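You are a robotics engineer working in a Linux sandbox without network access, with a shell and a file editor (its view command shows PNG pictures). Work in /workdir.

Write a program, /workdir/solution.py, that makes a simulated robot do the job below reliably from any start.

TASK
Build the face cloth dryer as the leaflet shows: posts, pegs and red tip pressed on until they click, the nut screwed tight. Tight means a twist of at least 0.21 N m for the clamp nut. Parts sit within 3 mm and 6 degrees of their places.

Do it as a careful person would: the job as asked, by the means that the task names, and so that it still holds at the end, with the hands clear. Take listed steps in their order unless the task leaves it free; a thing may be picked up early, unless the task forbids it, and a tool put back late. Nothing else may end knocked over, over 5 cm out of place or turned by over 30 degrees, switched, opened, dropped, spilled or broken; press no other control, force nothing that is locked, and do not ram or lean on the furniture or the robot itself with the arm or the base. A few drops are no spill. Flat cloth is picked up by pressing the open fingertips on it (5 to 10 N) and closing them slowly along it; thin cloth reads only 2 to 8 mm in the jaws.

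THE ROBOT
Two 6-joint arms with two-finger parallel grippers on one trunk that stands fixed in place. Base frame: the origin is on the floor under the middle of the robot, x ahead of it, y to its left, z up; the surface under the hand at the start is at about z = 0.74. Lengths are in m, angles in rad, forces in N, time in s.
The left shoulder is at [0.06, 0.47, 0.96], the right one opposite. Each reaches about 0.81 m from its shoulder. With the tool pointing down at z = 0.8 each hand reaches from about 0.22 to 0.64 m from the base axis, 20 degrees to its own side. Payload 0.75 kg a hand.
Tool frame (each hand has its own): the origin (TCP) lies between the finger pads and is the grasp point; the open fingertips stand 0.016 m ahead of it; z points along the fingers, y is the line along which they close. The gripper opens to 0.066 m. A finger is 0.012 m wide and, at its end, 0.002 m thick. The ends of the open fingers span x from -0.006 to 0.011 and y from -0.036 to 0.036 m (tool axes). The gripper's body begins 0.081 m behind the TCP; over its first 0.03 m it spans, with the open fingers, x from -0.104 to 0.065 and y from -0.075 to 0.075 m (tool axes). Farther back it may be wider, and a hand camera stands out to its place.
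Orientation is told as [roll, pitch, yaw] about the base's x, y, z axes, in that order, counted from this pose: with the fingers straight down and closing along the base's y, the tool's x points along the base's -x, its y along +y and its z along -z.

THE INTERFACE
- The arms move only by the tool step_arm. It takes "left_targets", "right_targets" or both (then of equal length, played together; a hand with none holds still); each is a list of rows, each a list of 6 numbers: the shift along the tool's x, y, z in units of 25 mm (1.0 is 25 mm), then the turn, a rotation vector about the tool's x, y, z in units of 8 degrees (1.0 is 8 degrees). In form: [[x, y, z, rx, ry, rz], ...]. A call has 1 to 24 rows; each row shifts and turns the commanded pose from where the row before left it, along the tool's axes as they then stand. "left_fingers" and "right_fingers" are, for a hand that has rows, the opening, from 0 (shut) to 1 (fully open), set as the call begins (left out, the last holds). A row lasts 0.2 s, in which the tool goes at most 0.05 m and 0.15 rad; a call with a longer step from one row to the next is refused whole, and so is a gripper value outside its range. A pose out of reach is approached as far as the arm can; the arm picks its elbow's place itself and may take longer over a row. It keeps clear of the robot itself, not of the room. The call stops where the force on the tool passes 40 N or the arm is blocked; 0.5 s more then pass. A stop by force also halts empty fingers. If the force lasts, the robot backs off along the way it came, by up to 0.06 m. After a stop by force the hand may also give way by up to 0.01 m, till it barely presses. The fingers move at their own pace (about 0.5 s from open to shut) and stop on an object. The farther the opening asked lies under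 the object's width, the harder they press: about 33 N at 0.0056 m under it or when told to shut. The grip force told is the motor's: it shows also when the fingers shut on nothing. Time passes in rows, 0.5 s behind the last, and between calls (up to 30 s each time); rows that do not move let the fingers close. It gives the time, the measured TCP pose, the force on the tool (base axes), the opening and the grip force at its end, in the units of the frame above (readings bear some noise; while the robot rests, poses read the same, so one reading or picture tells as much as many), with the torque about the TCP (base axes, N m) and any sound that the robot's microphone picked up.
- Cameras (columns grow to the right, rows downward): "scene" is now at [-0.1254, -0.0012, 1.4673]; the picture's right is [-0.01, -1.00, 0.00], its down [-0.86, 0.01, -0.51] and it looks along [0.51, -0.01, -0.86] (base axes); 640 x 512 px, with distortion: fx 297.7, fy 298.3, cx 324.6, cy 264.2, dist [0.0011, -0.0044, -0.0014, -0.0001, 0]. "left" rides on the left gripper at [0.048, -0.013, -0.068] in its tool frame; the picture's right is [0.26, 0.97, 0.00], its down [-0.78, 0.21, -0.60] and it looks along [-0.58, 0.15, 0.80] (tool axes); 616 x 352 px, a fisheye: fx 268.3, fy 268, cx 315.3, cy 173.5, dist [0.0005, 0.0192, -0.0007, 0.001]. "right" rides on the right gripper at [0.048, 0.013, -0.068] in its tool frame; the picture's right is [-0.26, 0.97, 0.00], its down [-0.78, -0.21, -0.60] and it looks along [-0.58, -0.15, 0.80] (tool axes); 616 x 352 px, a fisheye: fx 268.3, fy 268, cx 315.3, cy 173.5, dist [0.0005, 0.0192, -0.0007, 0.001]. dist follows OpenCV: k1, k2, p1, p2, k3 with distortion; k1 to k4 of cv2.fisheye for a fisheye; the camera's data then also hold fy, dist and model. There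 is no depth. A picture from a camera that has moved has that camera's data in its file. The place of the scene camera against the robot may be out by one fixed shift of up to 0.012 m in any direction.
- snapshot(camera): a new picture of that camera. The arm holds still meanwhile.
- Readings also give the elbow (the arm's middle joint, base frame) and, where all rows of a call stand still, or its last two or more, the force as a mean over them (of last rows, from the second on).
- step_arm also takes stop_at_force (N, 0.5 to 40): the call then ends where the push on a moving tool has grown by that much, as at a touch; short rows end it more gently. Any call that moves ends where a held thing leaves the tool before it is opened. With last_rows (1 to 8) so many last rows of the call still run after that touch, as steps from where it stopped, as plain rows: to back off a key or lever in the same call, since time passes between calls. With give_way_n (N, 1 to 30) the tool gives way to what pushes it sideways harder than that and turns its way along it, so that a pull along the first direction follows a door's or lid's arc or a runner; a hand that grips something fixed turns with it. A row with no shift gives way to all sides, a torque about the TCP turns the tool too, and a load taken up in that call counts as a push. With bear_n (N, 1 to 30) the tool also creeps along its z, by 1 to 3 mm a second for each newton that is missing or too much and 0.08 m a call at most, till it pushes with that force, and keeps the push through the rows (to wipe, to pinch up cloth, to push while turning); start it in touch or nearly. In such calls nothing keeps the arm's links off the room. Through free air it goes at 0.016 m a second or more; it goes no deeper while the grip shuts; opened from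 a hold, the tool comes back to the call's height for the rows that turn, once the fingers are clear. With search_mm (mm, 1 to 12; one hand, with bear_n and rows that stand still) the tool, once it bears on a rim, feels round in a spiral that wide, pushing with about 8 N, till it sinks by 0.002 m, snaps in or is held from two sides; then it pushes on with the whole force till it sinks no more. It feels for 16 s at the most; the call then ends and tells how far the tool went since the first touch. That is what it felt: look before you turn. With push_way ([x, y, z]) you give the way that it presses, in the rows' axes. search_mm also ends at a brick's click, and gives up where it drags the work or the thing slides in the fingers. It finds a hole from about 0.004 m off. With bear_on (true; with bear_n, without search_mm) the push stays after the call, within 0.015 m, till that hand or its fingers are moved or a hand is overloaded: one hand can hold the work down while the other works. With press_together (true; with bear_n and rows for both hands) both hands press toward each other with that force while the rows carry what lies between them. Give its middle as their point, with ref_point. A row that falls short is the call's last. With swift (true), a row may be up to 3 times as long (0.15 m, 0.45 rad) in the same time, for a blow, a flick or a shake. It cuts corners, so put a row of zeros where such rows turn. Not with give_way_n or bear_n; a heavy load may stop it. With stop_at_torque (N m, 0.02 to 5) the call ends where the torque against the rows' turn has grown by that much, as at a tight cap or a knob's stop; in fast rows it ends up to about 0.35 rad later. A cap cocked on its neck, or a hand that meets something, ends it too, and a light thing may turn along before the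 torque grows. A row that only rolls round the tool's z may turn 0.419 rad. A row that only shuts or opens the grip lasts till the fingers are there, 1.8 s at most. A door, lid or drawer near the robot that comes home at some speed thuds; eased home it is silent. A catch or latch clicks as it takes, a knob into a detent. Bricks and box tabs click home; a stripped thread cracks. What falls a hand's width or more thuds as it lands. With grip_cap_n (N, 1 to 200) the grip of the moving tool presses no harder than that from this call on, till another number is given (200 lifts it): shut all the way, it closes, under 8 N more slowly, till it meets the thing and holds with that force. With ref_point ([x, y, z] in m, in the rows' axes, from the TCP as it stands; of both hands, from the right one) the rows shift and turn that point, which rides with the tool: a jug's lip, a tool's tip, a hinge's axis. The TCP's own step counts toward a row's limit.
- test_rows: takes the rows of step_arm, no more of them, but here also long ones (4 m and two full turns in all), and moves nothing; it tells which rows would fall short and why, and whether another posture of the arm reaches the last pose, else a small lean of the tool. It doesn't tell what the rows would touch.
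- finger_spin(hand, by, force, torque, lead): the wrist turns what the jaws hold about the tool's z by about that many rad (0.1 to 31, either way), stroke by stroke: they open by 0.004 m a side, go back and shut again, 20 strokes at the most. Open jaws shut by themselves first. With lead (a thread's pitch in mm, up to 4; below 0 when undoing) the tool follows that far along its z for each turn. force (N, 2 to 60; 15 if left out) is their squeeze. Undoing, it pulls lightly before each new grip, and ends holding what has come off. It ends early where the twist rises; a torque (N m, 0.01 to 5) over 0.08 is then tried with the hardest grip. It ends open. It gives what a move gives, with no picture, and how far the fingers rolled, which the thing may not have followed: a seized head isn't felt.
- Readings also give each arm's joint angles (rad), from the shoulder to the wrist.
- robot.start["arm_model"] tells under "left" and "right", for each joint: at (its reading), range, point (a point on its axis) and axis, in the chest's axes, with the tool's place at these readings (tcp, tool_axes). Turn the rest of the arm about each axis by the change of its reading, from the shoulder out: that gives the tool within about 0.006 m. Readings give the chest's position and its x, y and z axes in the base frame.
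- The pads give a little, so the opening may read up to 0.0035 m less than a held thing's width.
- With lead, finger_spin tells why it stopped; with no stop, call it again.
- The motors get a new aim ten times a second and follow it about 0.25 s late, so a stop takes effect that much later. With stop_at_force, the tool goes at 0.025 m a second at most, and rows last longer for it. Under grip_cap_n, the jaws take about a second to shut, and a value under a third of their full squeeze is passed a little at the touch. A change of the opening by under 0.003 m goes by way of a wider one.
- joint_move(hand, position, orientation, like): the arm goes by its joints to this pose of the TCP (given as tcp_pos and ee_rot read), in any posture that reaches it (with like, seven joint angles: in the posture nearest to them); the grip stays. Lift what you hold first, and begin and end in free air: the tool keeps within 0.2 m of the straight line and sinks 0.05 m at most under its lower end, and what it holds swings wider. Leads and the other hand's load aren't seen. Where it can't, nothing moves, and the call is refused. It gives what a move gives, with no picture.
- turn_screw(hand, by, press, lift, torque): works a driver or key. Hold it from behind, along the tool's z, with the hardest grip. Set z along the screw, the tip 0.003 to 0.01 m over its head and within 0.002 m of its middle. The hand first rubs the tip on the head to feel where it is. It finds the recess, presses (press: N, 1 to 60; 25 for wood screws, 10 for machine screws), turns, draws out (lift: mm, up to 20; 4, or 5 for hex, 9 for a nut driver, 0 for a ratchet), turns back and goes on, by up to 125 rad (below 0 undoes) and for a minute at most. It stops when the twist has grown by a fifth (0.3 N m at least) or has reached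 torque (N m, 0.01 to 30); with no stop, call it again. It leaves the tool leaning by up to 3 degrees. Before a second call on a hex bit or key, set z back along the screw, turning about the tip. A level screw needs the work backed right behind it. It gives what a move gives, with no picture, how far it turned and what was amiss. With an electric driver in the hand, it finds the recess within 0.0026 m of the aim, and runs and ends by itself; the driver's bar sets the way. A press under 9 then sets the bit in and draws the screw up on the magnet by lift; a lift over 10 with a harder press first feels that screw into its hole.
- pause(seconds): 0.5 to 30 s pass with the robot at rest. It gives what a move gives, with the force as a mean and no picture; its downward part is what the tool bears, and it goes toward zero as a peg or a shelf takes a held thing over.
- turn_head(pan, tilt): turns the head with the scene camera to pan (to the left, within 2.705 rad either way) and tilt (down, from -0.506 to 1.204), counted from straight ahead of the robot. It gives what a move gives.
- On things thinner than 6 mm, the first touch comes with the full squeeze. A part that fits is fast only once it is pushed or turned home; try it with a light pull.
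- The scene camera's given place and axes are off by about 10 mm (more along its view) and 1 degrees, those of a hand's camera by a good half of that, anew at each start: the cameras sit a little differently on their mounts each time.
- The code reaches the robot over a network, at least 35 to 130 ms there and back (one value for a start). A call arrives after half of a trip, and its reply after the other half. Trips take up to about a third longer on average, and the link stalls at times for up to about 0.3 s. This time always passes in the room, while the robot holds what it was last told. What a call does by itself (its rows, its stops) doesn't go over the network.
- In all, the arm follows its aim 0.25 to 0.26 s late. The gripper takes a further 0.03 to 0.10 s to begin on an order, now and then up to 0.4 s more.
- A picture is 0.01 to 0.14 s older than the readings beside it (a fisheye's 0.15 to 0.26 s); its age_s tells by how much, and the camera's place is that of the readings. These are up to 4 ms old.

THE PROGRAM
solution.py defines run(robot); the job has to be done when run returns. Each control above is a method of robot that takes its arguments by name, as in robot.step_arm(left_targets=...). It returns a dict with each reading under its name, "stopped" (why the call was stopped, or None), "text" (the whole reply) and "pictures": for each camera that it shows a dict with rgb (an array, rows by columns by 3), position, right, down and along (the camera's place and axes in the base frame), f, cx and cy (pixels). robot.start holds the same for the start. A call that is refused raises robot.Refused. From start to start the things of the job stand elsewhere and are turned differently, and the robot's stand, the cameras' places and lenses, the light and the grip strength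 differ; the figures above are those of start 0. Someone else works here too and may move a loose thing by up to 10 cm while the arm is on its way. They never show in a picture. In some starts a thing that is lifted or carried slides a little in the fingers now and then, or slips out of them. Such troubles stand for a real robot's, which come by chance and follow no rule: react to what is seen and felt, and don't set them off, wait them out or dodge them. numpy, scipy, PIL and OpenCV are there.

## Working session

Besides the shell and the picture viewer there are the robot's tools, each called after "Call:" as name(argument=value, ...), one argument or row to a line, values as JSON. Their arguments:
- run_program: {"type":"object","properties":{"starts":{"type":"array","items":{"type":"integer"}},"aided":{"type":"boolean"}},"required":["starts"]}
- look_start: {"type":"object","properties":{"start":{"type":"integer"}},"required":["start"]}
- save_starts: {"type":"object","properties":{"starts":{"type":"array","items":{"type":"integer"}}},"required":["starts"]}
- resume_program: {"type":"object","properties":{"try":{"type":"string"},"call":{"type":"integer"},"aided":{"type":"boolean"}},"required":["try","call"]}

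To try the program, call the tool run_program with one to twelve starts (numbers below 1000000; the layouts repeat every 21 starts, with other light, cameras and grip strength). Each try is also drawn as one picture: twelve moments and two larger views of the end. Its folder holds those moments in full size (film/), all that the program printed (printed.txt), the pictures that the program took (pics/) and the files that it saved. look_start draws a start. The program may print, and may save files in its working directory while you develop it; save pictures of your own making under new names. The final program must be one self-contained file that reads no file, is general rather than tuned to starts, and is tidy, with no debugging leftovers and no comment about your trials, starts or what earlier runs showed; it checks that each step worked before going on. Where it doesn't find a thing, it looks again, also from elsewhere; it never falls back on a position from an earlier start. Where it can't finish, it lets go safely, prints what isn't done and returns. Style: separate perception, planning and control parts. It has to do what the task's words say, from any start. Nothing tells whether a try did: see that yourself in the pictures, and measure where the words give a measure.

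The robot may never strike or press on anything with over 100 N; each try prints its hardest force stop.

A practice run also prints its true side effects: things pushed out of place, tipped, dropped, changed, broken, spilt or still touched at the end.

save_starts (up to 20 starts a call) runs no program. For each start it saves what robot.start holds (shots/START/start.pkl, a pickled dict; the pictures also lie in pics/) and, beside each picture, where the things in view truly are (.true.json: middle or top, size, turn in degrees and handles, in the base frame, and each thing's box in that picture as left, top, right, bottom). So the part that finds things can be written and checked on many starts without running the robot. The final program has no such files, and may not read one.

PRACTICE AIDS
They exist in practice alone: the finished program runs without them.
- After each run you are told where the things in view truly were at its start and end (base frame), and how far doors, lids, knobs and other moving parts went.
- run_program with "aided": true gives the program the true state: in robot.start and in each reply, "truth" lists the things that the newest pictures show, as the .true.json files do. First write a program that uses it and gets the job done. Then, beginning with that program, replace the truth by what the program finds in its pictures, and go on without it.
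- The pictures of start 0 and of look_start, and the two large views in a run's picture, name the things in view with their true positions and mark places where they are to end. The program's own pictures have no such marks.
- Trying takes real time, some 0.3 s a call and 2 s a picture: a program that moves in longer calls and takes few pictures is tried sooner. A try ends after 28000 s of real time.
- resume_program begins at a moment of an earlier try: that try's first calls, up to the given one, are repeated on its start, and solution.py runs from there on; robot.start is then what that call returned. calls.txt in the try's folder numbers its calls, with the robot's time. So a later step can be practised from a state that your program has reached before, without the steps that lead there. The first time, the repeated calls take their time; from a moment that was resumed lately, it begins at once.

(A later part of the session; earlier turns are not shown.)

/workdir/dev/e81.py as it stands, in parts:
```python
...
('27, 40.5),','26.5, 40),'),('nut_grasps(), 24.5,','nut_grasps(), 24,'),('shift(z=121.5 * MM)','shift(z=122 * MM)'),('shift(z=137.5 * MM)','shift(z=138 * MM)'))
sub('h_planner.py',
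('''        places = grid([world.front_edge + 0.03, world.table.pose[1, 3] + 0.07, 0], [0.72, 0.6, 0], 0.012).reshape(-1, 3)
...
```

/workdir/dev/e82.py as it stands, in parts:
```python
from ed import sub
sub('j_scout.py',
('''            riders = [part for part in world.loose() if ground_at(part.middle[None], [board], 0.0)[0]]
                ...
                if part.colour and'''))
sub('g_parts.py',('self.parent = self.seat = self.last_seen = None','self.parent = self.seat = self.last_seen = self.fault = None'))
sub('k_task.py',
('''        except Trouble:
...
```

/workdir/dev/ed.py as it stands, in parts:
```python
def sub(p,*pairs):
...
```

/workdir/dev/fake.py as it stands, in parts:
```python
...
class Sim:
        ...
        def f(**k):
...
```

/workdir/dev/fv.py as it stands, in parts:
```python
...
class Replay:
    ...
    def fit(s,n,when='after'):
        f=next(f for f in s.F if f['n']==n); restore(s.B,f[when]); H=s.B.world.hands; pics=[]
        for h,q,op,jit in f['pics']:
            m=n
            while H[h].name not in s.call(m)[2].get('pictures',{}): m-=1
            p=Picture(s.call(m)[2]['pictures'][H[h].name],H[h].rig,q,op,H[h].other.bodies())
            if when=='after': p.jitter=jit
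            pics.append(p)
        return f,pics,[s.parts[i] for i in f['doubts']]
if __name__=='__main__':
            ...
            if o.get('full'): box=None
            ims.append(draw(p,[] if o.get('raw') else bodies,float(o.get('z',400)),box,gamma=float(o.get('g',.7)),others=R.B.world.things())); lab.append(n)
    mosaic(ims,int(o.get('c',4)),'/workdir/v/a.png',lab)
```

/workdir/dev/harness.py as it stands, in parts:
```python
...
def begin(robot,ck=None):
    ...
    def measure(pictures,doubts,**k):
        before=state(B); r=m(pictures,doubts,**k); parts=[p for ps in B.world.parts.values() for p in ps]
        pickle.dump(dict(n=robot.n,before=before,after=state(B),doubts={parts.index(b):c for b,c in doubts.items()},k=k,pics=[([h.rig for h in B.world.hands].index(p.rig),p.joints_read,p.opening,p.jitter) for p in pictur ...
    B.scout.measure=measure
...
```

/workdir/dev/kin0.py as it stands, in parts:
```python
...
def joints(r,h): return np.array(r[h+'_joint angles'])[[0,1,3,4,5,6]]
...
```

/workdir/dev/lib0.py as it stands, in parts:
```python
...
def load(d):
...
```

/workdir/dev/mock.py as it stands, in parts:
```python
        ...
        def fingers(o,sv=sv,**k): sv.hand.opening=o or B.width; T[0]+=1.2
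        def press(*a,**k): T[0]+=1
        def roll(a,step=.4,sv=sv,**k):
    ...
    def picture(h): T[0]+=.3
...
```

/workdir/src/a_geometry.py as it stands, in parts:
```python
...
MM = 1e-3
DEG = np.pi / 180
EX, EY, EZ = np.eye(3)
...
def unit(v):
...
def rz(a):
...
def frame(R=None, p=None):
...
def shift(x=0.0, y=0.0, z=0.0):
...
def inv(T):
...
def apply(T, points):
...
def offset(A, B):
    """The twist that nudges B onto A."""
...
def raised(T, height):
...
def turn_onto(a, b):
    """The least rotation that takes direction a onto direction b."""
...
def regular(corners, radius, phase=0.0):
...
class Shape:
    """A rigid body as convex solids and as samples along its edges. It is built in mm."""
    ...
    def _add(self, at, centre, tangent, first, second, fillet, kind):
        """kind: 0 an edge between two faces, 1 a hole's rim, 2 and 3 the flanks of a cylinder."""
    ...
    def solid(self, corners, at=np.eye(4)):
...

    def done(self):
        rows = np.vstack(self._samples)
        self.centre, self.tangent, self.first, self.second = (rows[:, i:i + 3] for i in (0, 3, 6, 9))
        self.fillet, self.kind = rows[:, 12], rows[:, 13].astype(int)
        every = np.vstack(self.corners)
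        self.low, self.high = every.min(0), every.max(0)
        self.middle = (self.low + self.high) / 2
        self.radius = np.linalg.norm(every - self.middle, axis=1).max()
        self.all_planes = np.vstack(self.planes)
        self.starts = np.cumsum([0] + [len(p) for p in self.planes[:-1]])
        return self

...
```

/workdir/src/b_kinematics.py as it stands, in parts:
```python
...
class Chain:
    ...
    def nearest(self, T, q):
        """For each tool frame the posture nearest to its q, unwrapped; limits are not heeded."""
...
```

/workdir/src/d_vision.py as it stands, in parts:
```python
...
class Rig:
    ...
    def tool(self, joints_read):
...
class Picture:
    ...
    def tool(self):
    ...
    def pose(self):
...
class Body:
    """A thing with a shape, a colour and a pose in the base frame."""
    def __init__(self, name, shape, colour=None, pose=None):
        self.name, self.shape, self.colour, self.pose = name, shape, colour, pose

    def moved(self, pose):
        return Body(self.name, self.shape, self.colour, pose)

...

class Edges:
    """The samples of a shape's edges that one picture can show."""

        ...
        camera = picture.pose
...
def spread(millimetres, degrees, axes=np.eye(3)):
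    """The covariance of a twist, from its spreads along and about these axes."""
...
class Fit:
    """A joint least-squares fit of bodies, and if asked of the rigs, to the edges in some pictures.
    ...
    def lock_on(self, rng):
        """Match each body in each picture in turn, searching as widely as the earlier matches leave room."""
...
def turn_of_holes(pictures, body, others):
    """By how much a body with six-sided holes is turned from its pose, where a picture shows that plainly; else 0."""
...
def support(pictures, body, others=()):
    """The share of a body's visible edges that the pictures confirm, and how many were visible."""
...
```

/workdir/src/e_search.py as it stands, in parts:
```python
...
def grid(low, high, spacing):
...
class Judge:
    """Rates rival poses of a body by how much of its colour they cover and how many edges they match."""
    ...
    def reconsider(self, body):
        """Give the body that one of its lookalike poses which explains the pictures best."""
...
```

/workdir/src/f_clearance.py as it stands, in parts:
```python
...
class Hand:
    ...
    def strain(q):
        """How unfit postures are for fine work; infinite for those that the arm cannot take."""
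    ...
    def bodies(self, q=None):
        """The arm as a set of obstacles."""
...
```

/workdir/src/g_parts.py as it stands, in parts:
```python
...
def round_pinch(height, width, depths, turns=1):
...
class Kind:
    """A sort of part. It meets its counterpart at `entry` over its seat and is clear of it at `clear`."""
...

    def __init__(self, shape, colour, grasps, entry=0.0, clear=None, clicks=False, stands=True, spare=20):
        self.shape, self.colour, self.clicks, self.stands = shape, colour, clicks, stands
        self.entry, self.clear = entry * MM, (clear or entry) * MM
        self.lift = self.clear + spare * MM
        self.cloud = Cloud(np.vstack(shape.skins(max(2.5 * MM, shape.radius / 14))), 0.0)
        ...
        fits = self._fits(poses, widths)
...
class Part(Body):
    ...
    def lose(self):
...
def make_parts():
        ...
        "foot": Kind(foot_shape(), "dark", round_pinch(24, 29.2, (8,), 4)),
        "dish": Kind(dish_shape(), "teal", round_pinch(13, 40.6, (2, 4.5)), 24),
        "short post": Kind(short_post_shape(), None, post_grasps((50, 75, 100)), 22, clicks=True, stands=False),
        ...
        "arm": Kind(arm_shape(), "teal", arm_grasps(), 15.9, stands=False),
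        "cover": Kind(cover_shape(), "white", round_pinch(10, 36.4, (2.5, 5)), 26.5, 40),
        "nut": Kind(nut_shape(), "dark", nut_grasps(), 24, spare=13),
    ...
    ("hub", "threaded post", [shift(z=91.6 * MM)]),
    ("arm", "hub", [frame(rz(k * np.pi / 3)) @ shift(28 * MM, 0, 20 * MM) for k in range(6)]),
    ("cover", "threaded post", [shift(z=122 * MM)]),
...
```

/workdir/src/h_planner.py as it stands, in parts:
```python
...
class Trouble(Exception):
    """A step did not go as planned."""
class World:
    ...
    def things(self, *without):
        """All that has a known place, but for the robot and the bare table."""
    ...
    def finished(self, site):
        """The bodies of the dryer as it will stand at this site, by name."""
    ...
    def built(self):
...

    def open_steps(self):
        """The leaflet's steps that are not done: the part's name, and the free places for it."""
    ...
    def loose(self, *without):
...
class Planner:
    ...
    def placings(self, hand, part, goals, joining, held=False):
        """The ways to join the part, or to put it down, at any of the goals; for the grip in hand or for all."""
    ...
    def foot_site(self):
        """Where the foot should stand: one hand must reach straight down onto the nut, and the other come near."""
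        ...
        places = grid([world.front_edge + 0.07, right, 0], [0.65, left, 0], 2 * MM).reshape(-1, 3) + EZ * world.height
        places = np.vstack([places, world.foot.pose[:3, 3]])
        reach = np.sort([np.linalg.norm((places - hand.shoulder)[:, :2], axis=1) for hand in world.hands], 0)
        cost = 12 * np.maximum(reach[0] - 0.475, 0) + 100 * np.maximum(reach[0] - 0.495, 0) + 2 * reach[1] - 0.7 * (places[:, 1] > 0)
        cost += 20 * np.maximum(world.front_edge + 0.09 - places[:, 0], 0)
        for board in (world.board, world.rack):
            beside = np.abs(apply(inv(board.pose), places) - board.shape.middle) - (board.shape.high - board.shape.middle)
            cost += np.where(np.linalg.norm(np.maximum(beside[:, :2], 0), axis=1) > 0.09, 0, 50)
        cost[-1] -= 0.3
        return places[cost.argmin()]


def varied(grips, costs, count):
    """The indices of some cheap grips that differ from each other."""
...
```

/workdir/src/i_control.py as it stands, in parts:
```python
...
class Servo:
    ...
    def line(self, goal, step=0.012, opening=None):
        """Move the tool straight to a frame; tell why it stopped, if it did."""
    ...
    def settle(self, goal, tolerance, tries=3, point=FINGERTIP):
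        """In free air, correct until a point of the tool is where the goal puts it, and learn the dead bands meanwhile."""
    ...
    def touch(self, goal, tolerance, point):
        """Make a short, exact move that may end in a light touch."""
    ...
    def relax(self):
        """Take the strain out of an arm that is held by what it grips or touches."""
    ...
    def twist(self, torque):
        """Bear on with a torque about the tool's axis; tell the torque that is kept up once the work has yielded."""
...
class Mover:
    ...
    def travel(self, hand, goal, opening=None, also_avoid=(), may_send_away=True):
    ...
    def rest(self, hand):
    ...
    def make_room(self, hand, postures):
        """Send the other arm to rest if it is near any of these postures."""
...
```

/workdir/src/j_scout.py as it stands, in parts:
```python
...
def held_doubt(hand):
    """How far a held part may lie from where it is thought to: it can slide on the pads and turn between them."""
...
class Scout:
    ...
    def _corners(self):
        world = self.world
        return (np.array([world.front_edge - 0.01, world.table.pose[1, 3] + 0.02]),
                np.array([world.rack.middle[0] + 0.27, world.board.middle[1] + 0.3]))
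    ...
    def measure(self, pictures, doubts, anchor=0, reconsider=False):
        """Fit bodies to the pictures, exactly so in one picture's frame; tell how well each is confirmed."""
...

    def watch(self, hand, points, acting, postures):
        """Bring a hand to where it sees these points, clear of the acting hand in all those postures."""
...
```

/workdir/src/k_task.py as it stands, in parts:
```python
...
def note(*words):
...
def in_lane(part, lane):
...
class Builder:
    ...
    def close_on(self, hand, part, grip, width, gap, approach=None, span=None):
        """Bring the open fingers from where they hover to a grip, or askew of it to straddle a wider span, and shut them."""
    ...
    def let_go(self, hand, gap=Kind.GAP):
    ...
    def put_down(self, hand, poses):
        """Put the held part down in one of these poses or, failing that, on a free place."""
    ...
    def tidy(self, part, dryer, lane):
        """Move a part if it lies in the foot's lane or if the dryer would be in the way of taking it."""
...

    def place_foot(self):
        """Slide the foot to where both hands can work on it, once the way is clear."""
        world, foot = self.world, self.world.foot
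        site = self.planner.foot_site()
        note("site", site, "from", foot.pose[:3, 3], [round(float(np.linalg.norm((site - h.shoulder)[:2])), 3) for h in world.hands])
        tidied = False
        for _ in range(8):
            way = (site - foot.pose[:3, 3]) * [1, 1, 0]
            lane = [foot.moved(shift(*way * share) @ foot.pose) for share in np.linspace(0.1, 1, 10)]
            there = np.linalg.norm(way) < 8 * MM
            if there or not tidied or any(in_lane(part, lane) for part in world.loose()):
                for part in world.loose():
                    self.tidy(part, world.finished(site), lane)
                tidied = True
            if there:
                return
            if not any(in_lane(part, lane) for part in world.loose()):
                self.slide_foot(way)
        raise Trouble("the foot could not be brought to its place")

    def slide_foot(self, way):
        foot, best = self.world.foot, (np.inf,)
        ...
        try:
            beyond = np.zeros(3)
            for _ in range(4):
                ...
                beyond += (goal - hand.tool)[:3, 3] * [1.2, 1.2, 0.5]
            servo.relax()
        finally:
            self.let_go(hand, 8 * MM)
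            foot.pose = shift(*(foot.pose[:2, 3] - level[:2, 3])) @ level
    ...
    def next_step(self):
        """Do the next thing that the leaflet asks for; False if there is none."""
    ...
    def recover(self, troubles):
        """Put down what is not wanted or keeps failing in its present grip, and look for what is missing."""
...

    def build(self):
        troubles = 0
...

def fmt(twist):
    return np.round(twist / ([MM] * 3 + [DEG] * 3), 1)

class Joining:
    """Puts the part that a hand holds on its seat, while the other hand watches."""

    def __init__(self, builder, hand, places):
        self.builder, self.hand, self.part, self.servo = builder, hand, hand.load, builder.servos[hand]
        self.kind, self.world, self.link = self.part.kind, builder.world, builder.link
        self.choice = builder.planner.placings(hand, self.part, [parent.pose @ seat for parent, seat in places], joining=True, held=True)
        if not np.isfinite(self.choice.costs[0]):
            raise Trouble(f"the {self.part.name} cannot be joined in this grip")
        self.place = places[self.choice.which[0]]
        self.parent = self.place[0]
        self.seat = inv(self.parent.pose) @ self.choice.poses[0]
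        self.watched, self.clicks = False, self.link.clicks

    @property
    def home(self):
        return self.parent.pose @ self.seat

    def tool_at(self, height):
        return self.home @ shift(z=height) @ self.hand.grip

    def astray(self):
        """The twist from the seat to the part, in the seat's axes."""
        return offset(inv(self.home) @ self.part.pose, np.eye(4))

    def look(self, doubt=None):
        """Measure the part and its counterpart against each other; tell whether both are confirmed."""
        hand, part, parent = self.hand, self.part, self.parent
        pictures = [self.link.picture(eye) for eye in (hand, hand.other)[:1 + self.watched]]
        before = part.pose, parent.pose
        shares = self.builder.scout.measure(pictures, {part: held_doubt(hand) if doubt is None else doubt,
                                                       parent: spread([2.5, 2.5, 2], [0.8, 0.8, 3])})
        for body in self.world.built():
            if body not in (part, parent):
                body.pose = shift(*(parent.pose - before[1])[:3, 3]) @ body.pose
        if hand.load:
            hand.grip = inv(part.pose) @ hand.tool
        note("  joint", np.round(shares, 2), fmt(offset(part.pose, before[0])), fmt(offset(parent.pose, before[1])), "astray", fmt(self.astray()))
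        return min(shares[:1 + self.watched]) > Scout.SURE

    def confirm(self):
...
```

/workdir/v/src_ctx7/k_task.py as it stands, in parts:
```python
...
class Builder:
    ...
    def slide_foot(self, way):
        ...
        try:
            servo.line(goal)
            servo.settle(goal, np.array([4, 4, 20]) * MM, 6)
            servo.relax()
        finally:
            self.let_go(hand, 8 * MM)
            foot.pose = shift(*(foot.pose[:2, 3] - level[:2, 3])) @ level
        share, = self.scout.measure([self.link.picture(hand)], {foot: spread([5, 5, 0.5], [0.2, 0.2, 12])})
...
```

View /workdir/v/a.png

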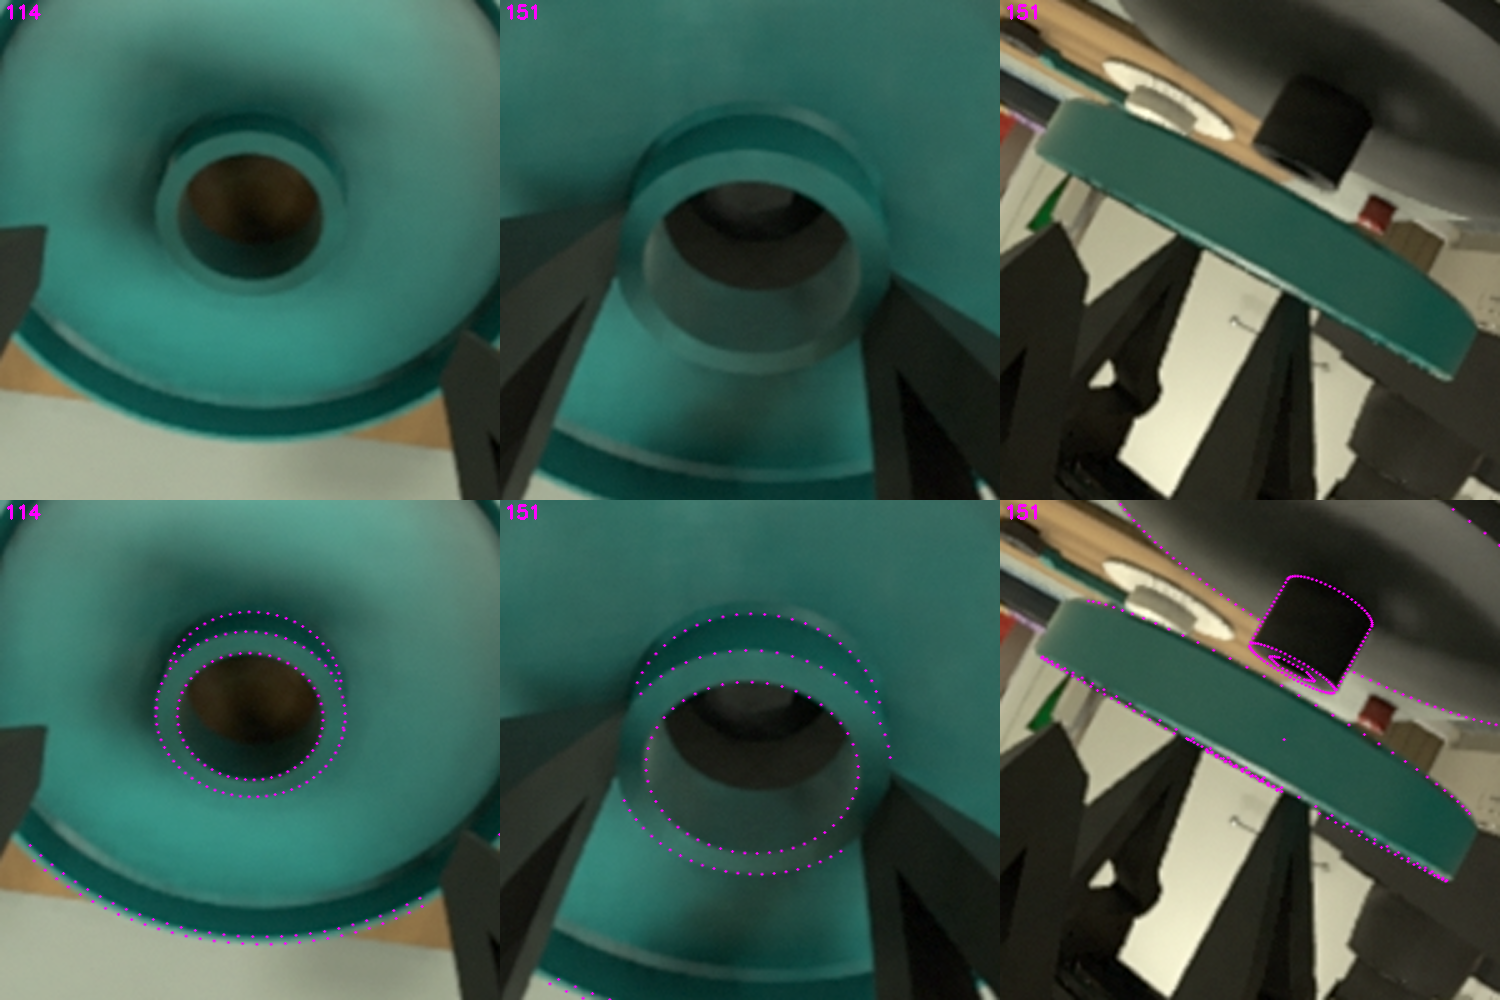

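```bash
cd /workdir/runs; grep -l "slipped" 0*/notes.txt 0*/printed.txt; cd ../dev; python - <<'E'
from core import *
import pickle
for d in sorted(glob.glob('../runs/02[1-5]*')):
    try: L=load(d)
    except Exception as e: print(d,'no log'); continue
    g=[max(r[2].get('left_grasp_force',0),r[2].get('right_grasp_force',0)) for r in L]
    g=[x for x in g if x>15]
    print(d[8:],len(L),np.round(np.percentile(g,[50,95]),1) if g else None,[(i,r[2]['stopped'][:50]) for i,r in enumerate(L) if r[2].get('stopped') and 'left the tool' in r[2]['stopped']])
E
grep -h -A1 "direct\|  grip" ../runs/02[45]_start5/notes.txt | grep "joint\|meet" | cut -c1-100 | head -20
```

```text
021_start5/notes.txt
025_start5/notes.txt
../runs/021_start0 no log
../runs/021_start2 no log
../runs/021_start4 no log
../runs/021_start5 no log
../runs/021_start6 no log
../runs/021_start8 no log
022_start0 149 None []
023_start0 179 None []
024_start2 45 None []
024_start4 44 None []
024_start5 47 None []
024_start6 49 None []
025_start2 1139 [28.  28.5] []
025_start4 762 [29.9 30.5] []
025_start5 859 [23.  23.5] [(120, 'stopped in row 2 (left hand): the held thing left '), (609, 'stopped in row 2 (left hand): the held thing left ')]
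025_start6 1013 [33.  33.5] []
[151 285s 58c]   joint [0.68 0.72] [ 0.3 -0.4 -3.8  0.   0.2 -0. ] [ 1.   2.   0.3  1.  -0.1 -0.2] a
[195 343s 61c]   joint [0.75 0.88] [ 0.   0.4 -0.4  0.5  0.1  0. ] [ 0.6 -0.4 -1.3 -0.6 -0.   0.1] a
[229 392s 63c]   joint [0.68 0.79] [-0.1  0.3 -1.2  0.1 -0.2  0.2] [ 1.9  0.2 -1.8 -0.1 -1.  -1.1] a
[285 469s 66c]   joint [0.76 0.86] [ 0.1  0.9 -0.4  1.   0.4  1.1] [-0.2  0.  -0.1 -0.1  0.3 -0.2] a
[316 511s 68c]   joint [0.77 0.94] [-0.3  0.3  0.4 -0.1  0.  -0.1] [ 1.2  1.  -0.5 -0.1 -0.3 -2.4] a
[366 576s 73c]   meet arm 0.71 [-2.  -0.6 -2.2  0.3 -0.  -0.9]
[376 591s 83c]   joint [0.72 0.86] [ 0.6  1.6  3.5 10.  -2.5  1.8] [-0.3 -0.1 -0.3  0.5 -0.3  0. ] a
[428 674s 85c]   meet arm 0.33 [ 1.7 -3.7 -2.   0.3  4.6  0.1]
[449 711s 91c]   meet arm 0.54 [ 0.9 -6.4  1.7  9.  -1.1  8.5]
[464 728s 91c]   meet arm 0.62 [-1.3  2.8  2.   7.5  0.1  0.1]
[480 763s 97c]   joint [0.7  0.68] [ 1.8 -8.6  0.5 -1.4  1.1  0.1] [-0.1 -0.2 -1.3  0.3 -0.3 -1. ] a
[512 822s 104c]   meet arm 0.72 [-0.8  1.1 -0.9 -0.9 -1.6  0. ]
[528 846s 106c]   joint [0.68 0.79] [-0.2  0.7  0.   6.7  1.5  0.2] [ 0.1 -0.3 -0.2 -0.5  0.2 -0.2] 
[561 891s 108c]   joint [0.66 0.79] [-0.  -0.  -0.2  0.9  0.4 -0.5] [-0.4  1.   0.9  0.3  0.   1.9] 
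```

```bash
cd /workdir/dev; python - <<'E'
from ed import sub
sub('a_geometry.py',
('''    def done(self):''','''    def include(self, other, pose):
        """Take in all of another shape, at a pose given in metres."""
        at = frame(pose[:3, :3], pose[:3, 3] / MM)
        self._add(at, other.centre / MM, other.tangent, other.first, other.second, other.fillet[:, None] / MM, other.kind[:, None])
        for corners in other.corners:
            self.solid(corners / MM, at)

    def done(self):'''))
sub('d_vision.py',
('''        self.name, self.shape, self.colour, self.pose = name, shape, colour, pose

''','''        self.name, self.shape, self.colour, self.pose = name, shape, colour, pose
        self.members = [self]

'''),
('''class Edges:''','''def together(bodies):
    """One rigid body that stands for these, in the frame of the first."""
    shape = Shape(0)
    for body in bodies:
        shape.include(body.shape, inv(bodies[0].pose) @ body.pose)
    whole = Body(bodies[0].name, shape.done(), bodies[0].colour if len(bodies) == 1 else None, bodies[0].pose)
    whole.members, shape.symmetry = bodies, bodies[0].shape.symmetry
    return whole


class Edges:'''))
sub('j_scout.py',
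(('''        world = self.world
        Fit(pictures, doubts, world.things(*doubts), anchor''','''    def watch('''),
'''        others = self.world.things(*(member for body in doubts for member in body.members))
        Fit(pictures, doubts, others, anchor=pictures[anchor], jitter=7).lock_on(self.rng).run((), (1.5, 1.2, 1.2))
        for body in doubts:
            if reconsider and body.shape.spine is not None:
                Judge(pictures, body, others).reconsider(body)
            if body.shape.symmetry == 6 and len(body.members) == 1:
                body.pose = body.pose @ frame(rz(turn_of_holes(pictures, body, others + list(doubts))))
        return [support(pictures, body, others + list(doubts))[0] for body in doubts]

'''))
sub('h_planner.py',
('''    def open_steps(self):''','''    def above(self, part):
        """A part of the dryer and all that it carries."""
        return [part] + [body for other in self.built() if other.parent is part for body in self.above(other)]

    def correct(self, part, pose):
        """Give a part of the dryer a new pose. What it carries follows, and a post draws along what is under it."""
        change, upper = pose @ inv(part.pose), self.above(part)
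        drawn = shift(*(pose - part.pose)[:3, 3] * (part.name != "arm"))
        for body in self.built():
            body.pose = (change if body in upper else drawn) @ body.pose

    def open_steps(self):'''),
('''        cost[-1] -= 0.3
''','''        cost[-1] = cost[-1] % 50 - 0.3 if reach[0, -1] < 0.51 else cost[-1]
'''))
sub('h_planner.py',
(('''        places = np.vstack([places, world.foot.pose[:3, 3]])''','''def varied('''),
'''        places = np.vstack([places, world.foot.pose[:3, 3]])
        reach = np.sort([np.linalg.norm((places - hand.shoulder)[:, :2], axis=1) for hand in world.hands], 0)
        cost = 12 * np.maximum(reach[0] - 0.475, 0) + 100 * np.maximum(reach[0] - 0.495, 0) + 2 * reach[1] - 0.7 * (places[:, 1] > 0)
        cost += 20 * np.maximum(world.front_edge + 0.09 - places[:, 0], 0)
        for board in (world.board, world.rack):
            beside = np.abs(apply(inv(board.pose), places[:-1]) - board.shape.middle) - (board.shape.high - board.shape.middle)
            cost[:-1] += np.where(np.linalg.norm(np.maximum(beside[:, :2], 0), axis=1) > 0.088, 0, 50)
        cost[-1] -= 0.3
        return places[cost.argmin()]


'''))
sub('g_parts.py',
('round_pinch(13, 40.6, (2, 4.5))','round_pinch(13, 39.5, (2, 4, 5.2))'),
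('(2.5, 5)), 26.5, 40)','(2.5, 5)), 30.7, 40, slack=4.5)'),
('stands=True, spare=20):','stands=True, spare=20, slack=2.5):'),
('self.lift = self.clear + spare * MM','self.lift, self.slack = self.clear + spare * MM, slack * MM'),
('shift(28 * MM, 0, 20 * MM)','shift(28.3 * MM, 0, 20 * MM)'))
sub('k_task.py',
(('''    def place_foot(self):''','''    def slide_foot'''),'''    def place_foot(self):
        """Slide the foot to where both hands can work on it, once the way is clear."""
        world, foot = self.world, self.world.foot
        for attempt in range(7):
            site = self.planner.foot_site() if attempt < 6 else foot.pose[:3, 3]
            note("site", site, "from", foot.pose[:3, 3], [round(float(np.linalg.norm((site - h.shoulder)[:2])), 3) for h in world.hands])
            way = (site - foot.pose[:3, 3]) * [1, 1, 0]
            lane = [foot.moved(shift(*way * share) @ foot.pose) for share in np.linspace(0.1, 1, 10)]
            there = np.linalg.norm(way) < 5 * MM
            if there or not attempt or any(in_lane(part, lane) for part in world.loose()):
                for part in world.loose():
                    self.tidy(part, world.finished(site), lane)
            if there:
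                return
            if not any(in_lane(part, lane) for part in world.loose()):
                self.slide_foot(way)

'''),
(('''            beyond = np.zeros(3)''','''            servo.relax()
        finally:
            self.let_go(hand, 8'''),'''            servo.line(goal)
            for force in np.arange(4, 22, 1.5):
                left = (goal - hand.tool)[:3, 3] * [1, 1, 0]
                if left @ unit(way) < 3 * MM or servo.press(foot.middle, force * unit([way] * 2), unit([left] * 2), goal):
                    break
'''),
(('''    def build(self):''','''def fmt('''),'''    def finish(self):
        """Leave the hands empty and clear, and tell what is not done."""
        world = self.world
        for hand in sorted(world.hands, key=lambda hand: not hand.load):
            try:
                if hand.load:
                    self.put_down(hand, [])
                self.mover.rest(hand)
            except Trouble as trouble:
                print(f"the {hand.name} arm stays where it is:", trouble)
        undone = [f"{name} ({len(places)} to go)" for name, places in world.open_steps()]
        undone += [part.fault for part in world.built() if part.fault]
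        print("not done: " + ", ".join(undone) if undone else "the dryer is built")

    def build(self):
        troubles = 0
        while troubles < self.PATIENCE:
            try:
                if troubles:
                    self.recover(troubles)
                if not self.next_step():
                    break
                troubles = 0
            except Trouble as trouble:
                print("trying again:", trouble)
                troubles += 1
        self.finish()


'''),
(('''class Joining:''',None),'''class Joining:
    """Puts the part that a hand holds on its seat, while the other hand watches."""

    PECKS = np.array([[0, 0], [0, 0], [1, 0], [-1, 0], [0, 1], [0, -1], [2, 0], [-2, 0]]) * 1.2 * MM

    def __init__(self, builder, hand, places):
        self.builder, self.hand, self.part, self.servo = builder, hand, hand.load, builder.servos[hand]
        self.kind, self.world, self.link = self.part.kind, builder.world, builder.link
        self.choice = builder.planner.placings(hand, self.part, [parent.pose @ seat for parent, seat in places], joining=True, held=True)
        if not np.isfinite(self.choice.costs[0]):
            raise Trouble(f"the {self.part.name} cannot be joined in this grip")
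        self.parent = places[self.choice.which[0]][0]
        self.seat = inv(self.parent.pose) @ self.choice.poses[0]
        self.watched, self.clicks, self.aside = False, self.link.clicks, np.zeros(2)

    @property
    def home(self):
        return self.parent.pose @ self.seat

    def tool_at(self, height):
        return self.home @ shift(*self.aside, height) @ self.hand.grip

    def astray(self):
        """The twist from the seat to the part, in the seat's axes."""
        return offset(inv(self.home) @ self.part.pose, np.eye(4))

    @property
    def fast(self):
        return self.link.clicks > self.clicks

    @property
    def inside(self):
        astray = self.astray()
        return np.linalg.norm(astray[:2]) < 4 * MM and astray[2] < self.kind.entry - 3 * MM

    @property
    def done(self):
        return self.fast if self.kind.clicks else self.astray()[2] < self.kind.slack

    # ---- looking

    def pictures(self):
        return [self.link.picture(eye) for eye in (self.hand, self.hand.other)[:1 + self.watched]]

    def look(self, pictures, doubt):
        """Measure the part and its counterpart against each other; tell whether both are confirmed."""
        hand, part = self.hand, self.part
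        post, hub = (self.world.parts[name][0] for name in ("threaded post", "hub"))
        guide = together([post, hub] if hub.parent and self.parent in (post, hub) else [self.parent])
        before, was = part.pose, guide.pose
        shares = self.builder.scout.measure(pictures, {part: doubt, guide: spread([2.5, 2.5, 2], [0.8, 0.8, 3])})
        seen = min(shares[:1 + self.watched]) > Scout.SURE
        moved = offset(part.pose, before)
        if seen:
            self.world.correct(guide.members[0], guide.pose)
        else:
            part.pose = before
        if hand.load:
            hand.grip = inv(part.pose) @ hand.tool
        note("  joint", np.round(shares, 2), fmt(moved), fmt(offset(guide.pose, was)), "astray", fmt(self.astray()))
        return seen

    def confirm(self, pictures=None):
        """Look at the held part, and once more with wider doubts if that does not do."""
        pictures, doubt = pictures or self.pictures(), held_doubt(self.hand)
        if not (self.look(pictures, doubt) or self.look(pictures, 9 * doubt)):
            raise Trouble(f"the {self.part.name} and the {self.parent.name} are not seen as expected")
        if np.linalg.norm(self.astray()[3:]) > 25 * DEG:
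            raise Trouble(f"the {self.part.name} has turned in the fingers")

    def check(self):
        """Look for the part in its joint, once the fingers are off it."""
        part, pictures = self.part, self.pictures()
        guesses = [part.pose] * (part.pose is not None) + [self.home @ shift(z=self.kind.entry * share) for share in (0.1, 0.6, 1)]
        for part.pose in guesses:
            if self.look(pictures, spread([2, 2, 4], [2, 2, 4])) and np.linalg.norm(self.astray()[:2]) < 4 * MM:
                break
        else:
            part.pose = self.home
            if not self.fast:
                part.lose()
                raise Trouble(f"the {part.name} is not on its seat")
        note("  RESULT", part.name, "clicks", self.link.clicks - self.clicks, fmt(self.astray()))

    # ---- moving

    def sweep(self):
        """The postures that the arm takes at work, with the first at the joint's mouth and the last well over it."""
        return [self.hand.nearest(T, self.choice.postures[0]) for T in
                (self.tool_at(self.kind.entry), self.tool_at(0), self.tool_at(0) @ shift(z=-Planner.BACK),
                 self.tool_at(self.kind.lift))]

    def approach(self):
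        hand, mover, postures = self.hand, self.builder.mover, self.sweep()
        mover.make_room(hand, postures)
        mover.travel(hand, postures[-1])
        points = apply(self.home, grid([-0.006, -0.006, 0.004], [0.006, 0.006, self.kind.entry + 0.016], 0.012).reshape(-1, 3))
        self.watched = self.builder.scout.watch(hand.other, points, hand, postures)
        pictures = self.pictures()
        if self.parent.name == "arm":
            self.builder.scout.measure_crown(pictures)
        self.confirm(pictures)

    def hover(self, height, tolerance):
        """Come to a height over the seat, centred to within the tolerance."""
        self.servo.settle(self.tool_at(height), np.array([tolerance, tolerance, 2 * MM]), 4, inv(self.hand.grip)[:3, 3])

    def push(self, height, force):
        """Bear toward a height over the seat while the push leans round in a circle, so that the bevels guide the part."""
        around, axes = np.vstack([np.c_[regular(10, 1.0), np.zeros(10)], np.zeros((2, 3))]), self.home[:3, :3].T
        forces = min(0.3 * force, 2.5) * around - force * EZ
        self.servo.press(self.part.pose[:3, 3], forces @ axes, (around - EZ) @ axes, self.tool_at(height))
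        note("  push %2d" % force, fmt(self.astray()))

    def enter(self):
        """Set the part on the mouth of the joint and push; tell whether it went in."""
        entry = self.kind.entry
        self.hover(entry + 3.5 * MM, 0.8 * MM)
        note("  hover  ", fmt(self.astray()), np.round(self.aside / MM, 1))
        self.servo.touch(self.tool_at(entry - 2 * MM), np.array([0.5, 0.5, 1.5]) * MM, inv(self.hand.grip)[:3, 3])
        note("  touch  ", fmt(self.astray()))
        for force in (4, 8):
            self.push(entry - 2 * MM, force)
            if self.fast or self.astray()[2] < entry - 4 * MM:
                return True
        return False

    def insert(self):
        """Try where the joint is seen, then round about; most of all along the line of sight, where pictures tell least."""
        kind, eye = self.kind, self.hand.other if self.watched else self.hand
        if kind.clear > kind.entry:
            self.servo.line(self.tool_at(kind.clear + 8 * MM))
            self.confirm()
            self.hover(kind.clear + 4 * MM, 1.2 * MM)
        x, y, _ = apply(inv(self.home), (eye.tool @ eye.rig.mount)[:3, 3])
        for self.aside in self.PECKS @ rz(np.arctan2(y, x))[:2, :2].T:
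            self.servo.line(self.tool_at(kind.entry + 7 * MM))
            self.confirm()
            if self.enter():
                return
        raise Trouble(f"the {self.part.name} does not go in")

    def drive(self, forces=(4, 8, 13, 19, 26)):
        """Push the part down to its seat, harder only where it sticks, and on till it clicks if it is one that does."""
        level = 0
        for _ in range(10):
            height = self.astray()[2]
            self.push(max(height - 6 * MM, 0), forces[level])
            if self.fast if self.kind.clicks else level and self.astray()[2] < 2 * MM:
                break
            level += self.astray()[2] > height - 1.5 * MM or self.astray()[2] < 3 * MM
            if level == len(forces):
                break
        self.servo.relax()

    def fasten(self):
        """Drive the part home; if no click tells that it is, see where it has got to, for it may slide in the fingers."""
        for _ in range(2):
            self.drive()
            if self.fast:
                return
            self.confirm()
            if not self.inside:
                raise Trouble(f"the {self.part.name} has missed its joint")
            if self.done:
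                return

    def run(self):
        builder, hand, part, gap = self.builder, self.hand, self.part, self.choice.gaps[0]
        self.approach()
        for attempt in range(4):
            try:
                builder.close_on(hand, part, hand.grip, hand.width, gap) if attempt else self.insert()
                self.fasten()
            except Trouble as trouble:
                if hand.load and not (self.fast or self.inside):
                    self.servo.line(raised(hand.tool, self.kind.lift - self.astray()[2]))
                    raise
                print(trouble)
            builder.let_go(hand, gap)
            self.check()
            if self.done:
                break
        else:
            part.fault = f"the {part.name} is not surely home"
        part.parent, part.seat = self.parent, self.seat
        if part.name == "hub":
            self.parent.pose = part.pose @ inv(self.seat)


class Screwing(Joining):
    """Sets the nut on its thread, runs it down with a light grip and turns it tight with a firm one."""

    TIGHT, TORQUE = 0.26, 0.33
    LIGHT_GRIP, FULL_GRIP = 10, 200
    fast = done = False

    def sweep(self):
        postures = super().sweep()
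        return postures[:1] + [q + [0, 0, 0, 0, 0, roll] for q in postures[:2] for roll in np.arange(1, 8) * np.pi / 4] + postures[1:]

    def roll_range(self):
        """How far the wrist can roll back and on from where it is."""
        rolls, q = np.arange(0, 3.0, 0.05), self.hand.joints
        free = np.isfinite(self.hand.strain(np.c_[np.tile(q[:5] + [0, 0, 0, 0, 0.02], (len(rolls), 1)), rolls]))
        return np.array([-1, 1]) * rolls[free].max(initial=1.0) - q[5]

    def bear(self):
        down = -self.home[None, :3, 2].repeat(2, 0)
        self.servo.press(self.part.pose[:3, 3], 3 * down, down)

    def regrip(self):
        """Let go, roll back, look, and take the nut lightly with the wrist's axis on the rod's."""
        hand, part, servo = self.hand, self.part, self.servo
        servo.relax()
        hand.load = None
        servo.fingers(hand.width + 16 * MM)
        servo.roll(self.roll_range()[0])
        if not self.look(self.pictures(), spread([1, 1, 3], [1.5, 1.5, 1])):
            raise Trouble("the nut is not seen on its thread")
        upright = turn_onto(hand.tool[:3, 2], -self.home[:3, 2]) @ hand.tool[:3, :3]
        tip = EZ * FINGERTIP[2]
        goal = frame(upright, apply(self.home, EZ * (self.astray()[2] + 4.5 * MM))) @ shift(*-tip)
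        servo.settle(goal, np.array([0.8, 0.8, 1.3]) * MM, 4, tip)
        servo.fingers(0, grip_cap_n=self.LIGHT_GRIP)
        note("  regrip", fmt(offset(goal, hand.tool)), "%.1f" % (hand.opening / MM))
        hand.load, hand.grip = part, inv(part.pose) @ hand.tool

    def tighten(self):
        """Turn slowly with a firm grip; tell whether the nut then withstands the torque."""
        self.servo.fingers(0, grip_cap_n=self.FULL_GRIP)
        for _ in range(4):
            if self.roll_range()[1] > 0.6 and self.servo.roll(0.5, 0.025, stop_at_torque=self.TORQUE):
                for _ in range(5):
                    kept = self.servo.twist(self.TORQUE)
                    note("  twist %.3f" % kept, self.hand.joints[5], self.link.reading[self.hand.name + "_wrist_torque"])
                    if kept > self.TIGHT:
                        return True
            note("  slow", self.hand.joints[5], self.link.reading[self.hand.name + "_wrist_torque"])
        return False

    def fasten(self):
        hand, servo = self.hand, self.servo
        if not self.fast:
            self.drive((4, 8))
        try:
            for stroke in range(14):
                self.bear()
                self.fast = True
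                stopped = servo.roll(self.roll_range()[1], stop_at_torque=0.15)
                note("  STROKE", stroke, stopped, hand.joints[5], fmt(self.astray()), self.link.reading[hand.name + "_wrist_torque"])
                self.done = bool(stopped) and self.astray()[2] < 5.5 * MM and self.tighten()
                if self.done:
                    break
                self.regrip()
            servo.relax()
        finally:
            servo.fingers(hand.width + 2 * Kind.GAP, grip_cap_n=self.FULL_GRIP)
            hand.load = None
        for arm in self.world.parts["arm"]:
            arm.pose = arm.parent.pose @ arm.seat if arm.parent else arm.pose


def run(robot):
    Builder(robot).build()
'''))
sub('j_scout.py',
('''    def watch(''','''    def measure_crown(self, pictures):
        """Measure the threaded post with all that it carries, which turns a little in its joints."""
        post = self.world.parts["threaded post"][0]
        crown = together(self.world.above(post))
        share, = self.measure(pictures, {crown: spread([3, 3, 2], [1, 1, 8])})
        note("  crown %.2f" % share, fmt(offset(crown.pose, post.pose)))
        if share > 0.8 * self.SURE:
            self.world.correct(post, crown.pose)

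    def watch('''))
sub('/workdir/dev/harness.py',
("doubts={parts.index(b):c for b,c in doubts.items()}","doubts={parts.index(b.members[0]):c for b,c in doubts.items()},groups={parts.index(b.members[0]):([parts.index(m) for m in b.members],b.pose) for b in doubts if b not in parts}"))
sub('/workdir/dev/fv.py',
("        return f,pics,[s.parts[i] for i in f['doubts']]","""        bodies=[s.parts[i] for i in f['doubts']]
        for k,i in enumerate(f['doubts']):
            if i in f.get('groups',{}):
                bodies[k]=together([s.parts[m] for m in f['groups'][i][0]])
                if when=='after': bodies[k].pose=f['groups'][i][1]
        return f,pics,bodies"""),
("others=R.B.world.things())","others=R.B.world.things(*[m for b in bodies for m in b.members])+bodies)"))
E
grep -n "def unit" -A3 ../src/a_geometry.py; grep -n "def __init__(self, spacing" ../src/a_geometry.py; grep -n "def draw" -A14 core.py; cat fake.py | head -70
```

```text
23:def unit(v):
24-    v = np.asarray(v, float)
25-    return v / np.maximum(np.linalg.norm(v, axis=-1, keepdims=True), 1e-12)
26-
144:    def __init__(self, spacing=1.5, symmetry=1, spine=None):
19:def draw(pic,bodies,z=1,box=None,gamma=.8,fingers=False,others=()):
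20-    a=[Edges(pic,b.shape,b.pose,in_the_way(pic,b,list(bodies)+list(others))).pixels for b in bodies if b.pose is not None]
21-    if fingers: a+=[Edges(pic,FINGER,pic.tool@f,known=pic.in_lens).pixels for f in finger_frames(pic.opening)]
22-    a=np.vstack(a+[np.zeros((0,2))])
23-    if box=='auto' and len(a): box=(*np.maximum(a.min(0).astype(int)-10,0),*(a.max(0).astype(int)+11))
24-    if box is None or box=='auto': box=(0,0,*pic.size)
25-    x0,y0,x1,y1=box; im=(255*(pic.rgb[y0:y1,x0:x1]/255.)**gamma).astype(np.uint8)
26-    if z>20: z=z/max(im.shape)
27-    im=cv2.resize(im,None,fx=z,fy=z,interpolation=cv2.INTER_CUBIC)
28-    for u in a: cv2.circle(im,tuple((((u-[x0,y0]+.5)*z-.5)*16).astype(int).tolist()),8 if z<1.6 else 14,(255,0,255),-1,cv2.LINE_AA,4)
29-    return im
30-def darkmask(P):
31-    m=np.mean([cv2.morphologyEx((cv2.blur(p.rgb.max(2),(3,3))<0.42*np.percentile(p.rgb.max(2),75)).astype(np.uint8),cv2.MORPH_OPEN,np.ones((11,11),np.uint8)) for p in P],0)>.6
32-    m=cv2.dilate(m.astype(np.uint8),np.ones((9,9),np.uint8))==0
33-    for p in P: p.clear=p.in_lens&m
"""fake.py RUN [few]: replays a logged survey, then drives the real control code on a crude contact-free robot"""
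from harness import *
class Sim:
    class Refused(Exception): pass
    def __init__(s,d): s.L=load(d); s.start=s.L[0][2]; s.i=1; s.live=False; s.t=0; s.rng=np.random.default_rng(1); s.width=0; s.strokes=0
    def go_live(s,B):
        s.live=True; s.B=B; s.q={h.name:h.joints.copy() for h in B.world.hands}; s.aim={h.name:B.servos[h].aim.copy() for h in B.world.hands}; s.op={h.name:h.opening for h in B.world.hands}; s.H={h.name:h for h in B.world.hands}
        for h in B.world.hands: B.link.biases[h]=[np.zeros(3)]
    def band(s,h,q):
        sv=s.B.servos[s.H[h]]; return sv.dead_band(q)-sv.learnt+np.array([1,-2,3,1,-1,1])*1e-3
    def move(s,h,aim,noise):
        s.aim[h]=aim; d,u=s.band(h,s.q[h]); s.q[h]=np.clip(s.q[h],aim+noise-u,aim+noise-d)
    def reply(s,**k):
        r=dict(stopped=None,text='',time=s.t); r.update(k)
        for h,H in s.H.items():
            T=H.rig.chain.tool(s.q[h]); r.update({h+'_tcp_pos':T[:3,3],h+'_ee_rot':Rotation.from_matrix(T[:3,:3]@UPRIGHT).as_euler('xyz'),h+'_opening':s.op[h],h+'_joint angles':np.insert(s.q[h]*mirror(h),2,0),h+'_wrist_torque':[0,0,0]})
        return r
    def __getattr__(s,name):
        def f(**k):
            if not s.live:
                n,_,r=s.L[s.i]; s.i+=1; assert n==name,(n,name); return r
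            noise=s.rng.normal(size=6)*1.5e-3
            if name=='joint_move':
                h=k['hand']; s.t+=.8; s.move(h,np.delete(k['like'],2)*mirror(h),noise); return s.reply()
            h='left' if 'left_targets' in k else 'right'; rows=np.array(k[h+'_targets']); ch=s.H[h].rig.chain; stopped=None
            assert len(rows)<=24 and np.isfinite(rows).all()
            if 'stop_at_torque' in k:
                s.strokes+=1
                if s.strokes>2: rows=rows[:2]; stopped='torque'
            for r in rows:
                assert np.linalg.norm(r[:3])*.025<=.05 and np.linalg.norm(r[3:])*8*DEG<=(.15 if np.any(r[:5]) else .419),r
                s.move(h,ch.nearest(ch.tool(s.aim[h])@frame(rot(r[3:]*8*DEG),r[:3]*.025),s.aim[h]),noise)
            if h+'_fingers' in k: s.op[h]=k[h+'_fingers']*.066 or s.width
            s.t+=.6+.2*len(rows); return s.reply(stopped=stopped,heard='snap' if len(rows)==12 and s.B.near_home() else None)
        return f
if __name__=='__main__':
    os.chdir('/tmp'); R=Sim(glob.glob('/workdir/runs/%s*'%sys.argv[1])[0]); B=Builder(R); W=B.world; out=open('/workdir/v/fake.txt','w',buffering=1)
    core.note=lambda *w:print('[%.0fs]'%R.t,*w,file=out); core.print=lambda *w:core.note('!!',*w); core.extra=lambda r:None
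    B.scout._search=lambda *a:None; B.scout.survey(); W.surveyed=True; R.go_live(B); print('missing',[p.name for p in B.scout.missing()])
    scene=B.scout.overview; B.link.scene_picture=lambda rig:scene; B.link.picture=lambda h:None; B.scout.measure=lambda p,d,**k:[.9]*len(d)
    c=B.close_on
    def close_on(hand,part,g,w,*a): R.width=w; return c(hand,part,g,w,*a)
    B.close_on=close_on; J=[None]; i0=Joining.__init__
    def init(s,*a): i0(s,*a); J[0]=s
    Joining.__init__=init; B.near_home=lambda:J[0] and J[0].kind.clicks and J[0].astray()[2]<6*MM
    def check(s): s.part.pose=s.home
    Joining.check=check
    if len(sys.argv)>2:
        core.STEPS[5]=('arm','hub',STEPS[5][2][::3]); o=W.open_steps
        W.open_steps=lambda:[(n,q) for n,p in o() for q in [[x for x in p if n!='peg' or x[0].parent]] if q]
    B.PATIENCE=4; B.scout.search_missing('dish'); B.build(); print(R.t,[(n,len(p)) for n,p in W.open_steps()])
```

```bash
cd /workdir/dev; sed -i 's/B.link.picture=lambda h:None;/B.link.picture=lambda h:None; Joining.pictures=lambda s:[None];/' fake.py; time python fake.py 024_start2 few; grep -c . ../v/fake.txt; grep "!!" ../v/fake.txt | head; tail -5 ../v/fake.txt; cat > t82.py <<'E'
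from fv import *
R=Replay('025_start4'); W=R.B.world; post,hub=W.parts['threaded post'][0],W.parts['hub'][0]
for n in (502,505,510,517,532,571,581,595,614,617,663):
    f,pics,(part,par)=R.fit(n,'before'); post.pose=hub.pose@inv(hub.seat)
    g=together([post,hub]); t=time.time()
    r=R.B.scout.measure(pics,{part:list(f['doubts'].values())[0],g:spread([2.5,2.5,2],[.8,.8,3])})
    print(n,np.round(r,2),np.round(apply(g.pose,EZ*.162)/MM,1),'part rel',np.round(apply(inv(g.pose),part.pose[:3,3])/MM,1),'%.1fs'%(time.time()-t))
f,pics,_=R.fit(614,'before'); t=time.time(); R.B.scout.measure_crown(pics); print(time.time()-t)
E
python t82.py
```

```text
missing []
226.60000000000008 [('dish', 1), ('short post', 1), ('coupler', 1), ('threaded post', 1), ('hub', 1), ('arm', 2), ('cover', 1), ('nut', 1), ('red tip', 1)]
62
[103s] !! trying again: the dish has missed its joint
[133s] !! trying again: the dish has missed its joint
[165s] !! trying again: the dish has missed its joint
[214s] !! trying again: the dish has missed its joint
[227s] !! not done: dish (1 to go), short post (1 to go), coupler (1 to go), threaded post (1 to go), hub (1 to go), arm (2 to go), cover (1 to go), nut (1 to go), red tip (1 to go)
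[208s]   push  4 [ 2.  -0.  -4.5 -0.1 -0.5 -0.3]
[211s]   push  8 [  7.1  -0.5 -11.1  -0.   -1.6   0.1]
[212s]   joint [0.9 0.9] [0. 0. 0. 0. 0. 0.] [0. 0. 0. 0. 0. 0.] astray [  7.1   0.1 -11.1  -0.   -1.6   0. ]
[214s] !! trying again: the dish has missed its joint
[227s] !! not done: dish (1 to go), short post (1 to go), coupler (1 to go), threaded post (1 to go), hub (1 to go), arm (2 to go), cover (1 to go), nut (1 to go), red tip (1 to go)
502 [0.76 0.71] [ 339.2  -88.  1055.1] part rel [ -0.1  -0.1 183.2] 0.4s
505 [0.69 0.67] [ 338.7  -88.1 1054.7] part rel [  0.3   3.3 166.9] 0.4s
510 [0.69 0.74] [ 339.7  -89.1 1055. ] part rel [  2.3   3.  152.9] 0.3s
517 [0.64 0.73] [ 338.8  -89.4 1054.5] part rel [  0.    4.5 156. ] 0.3s
532 [0.68 0.68] [ 340.1  -89.5 1054.7] part rel [  1.5   6.  154.2] 0.4s
571 [0.72 0.8 ] [ 338.5  -91.5 1054.9] part rel [ -0.7   2.  151.5] 0.4s
581 [0.67 0.83] [ 338.6  -91.4 1054.8] part rel [  0.5   0.1 153.2] 0.4s
595 [0.69 0.76] [ 338.9  -90.7 1054.6] part rel [ -0.1  -0.  123. ] 0.4s
614 [0.68 0.75] [ 340.1  -89.1 1053.3] part rel [  0.9   2.3 174.5] 0.3s
617 [0.69 0.74] [ 339.7  -88.8 1053.8] part rel [  2.4   1.8 165.8] 0.3s
663 [0.66 0.85] [ 339.2  -90.4 1054.5] part rel [  0.6   0.5 144.6] 0.3s
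  crown 0.53 [ 2.   3.3  1.1  1.1  0.  -0.4]
0.6371970176696777
real	1m0.306s
user	0m59.429s
sys	0m0.530s
```

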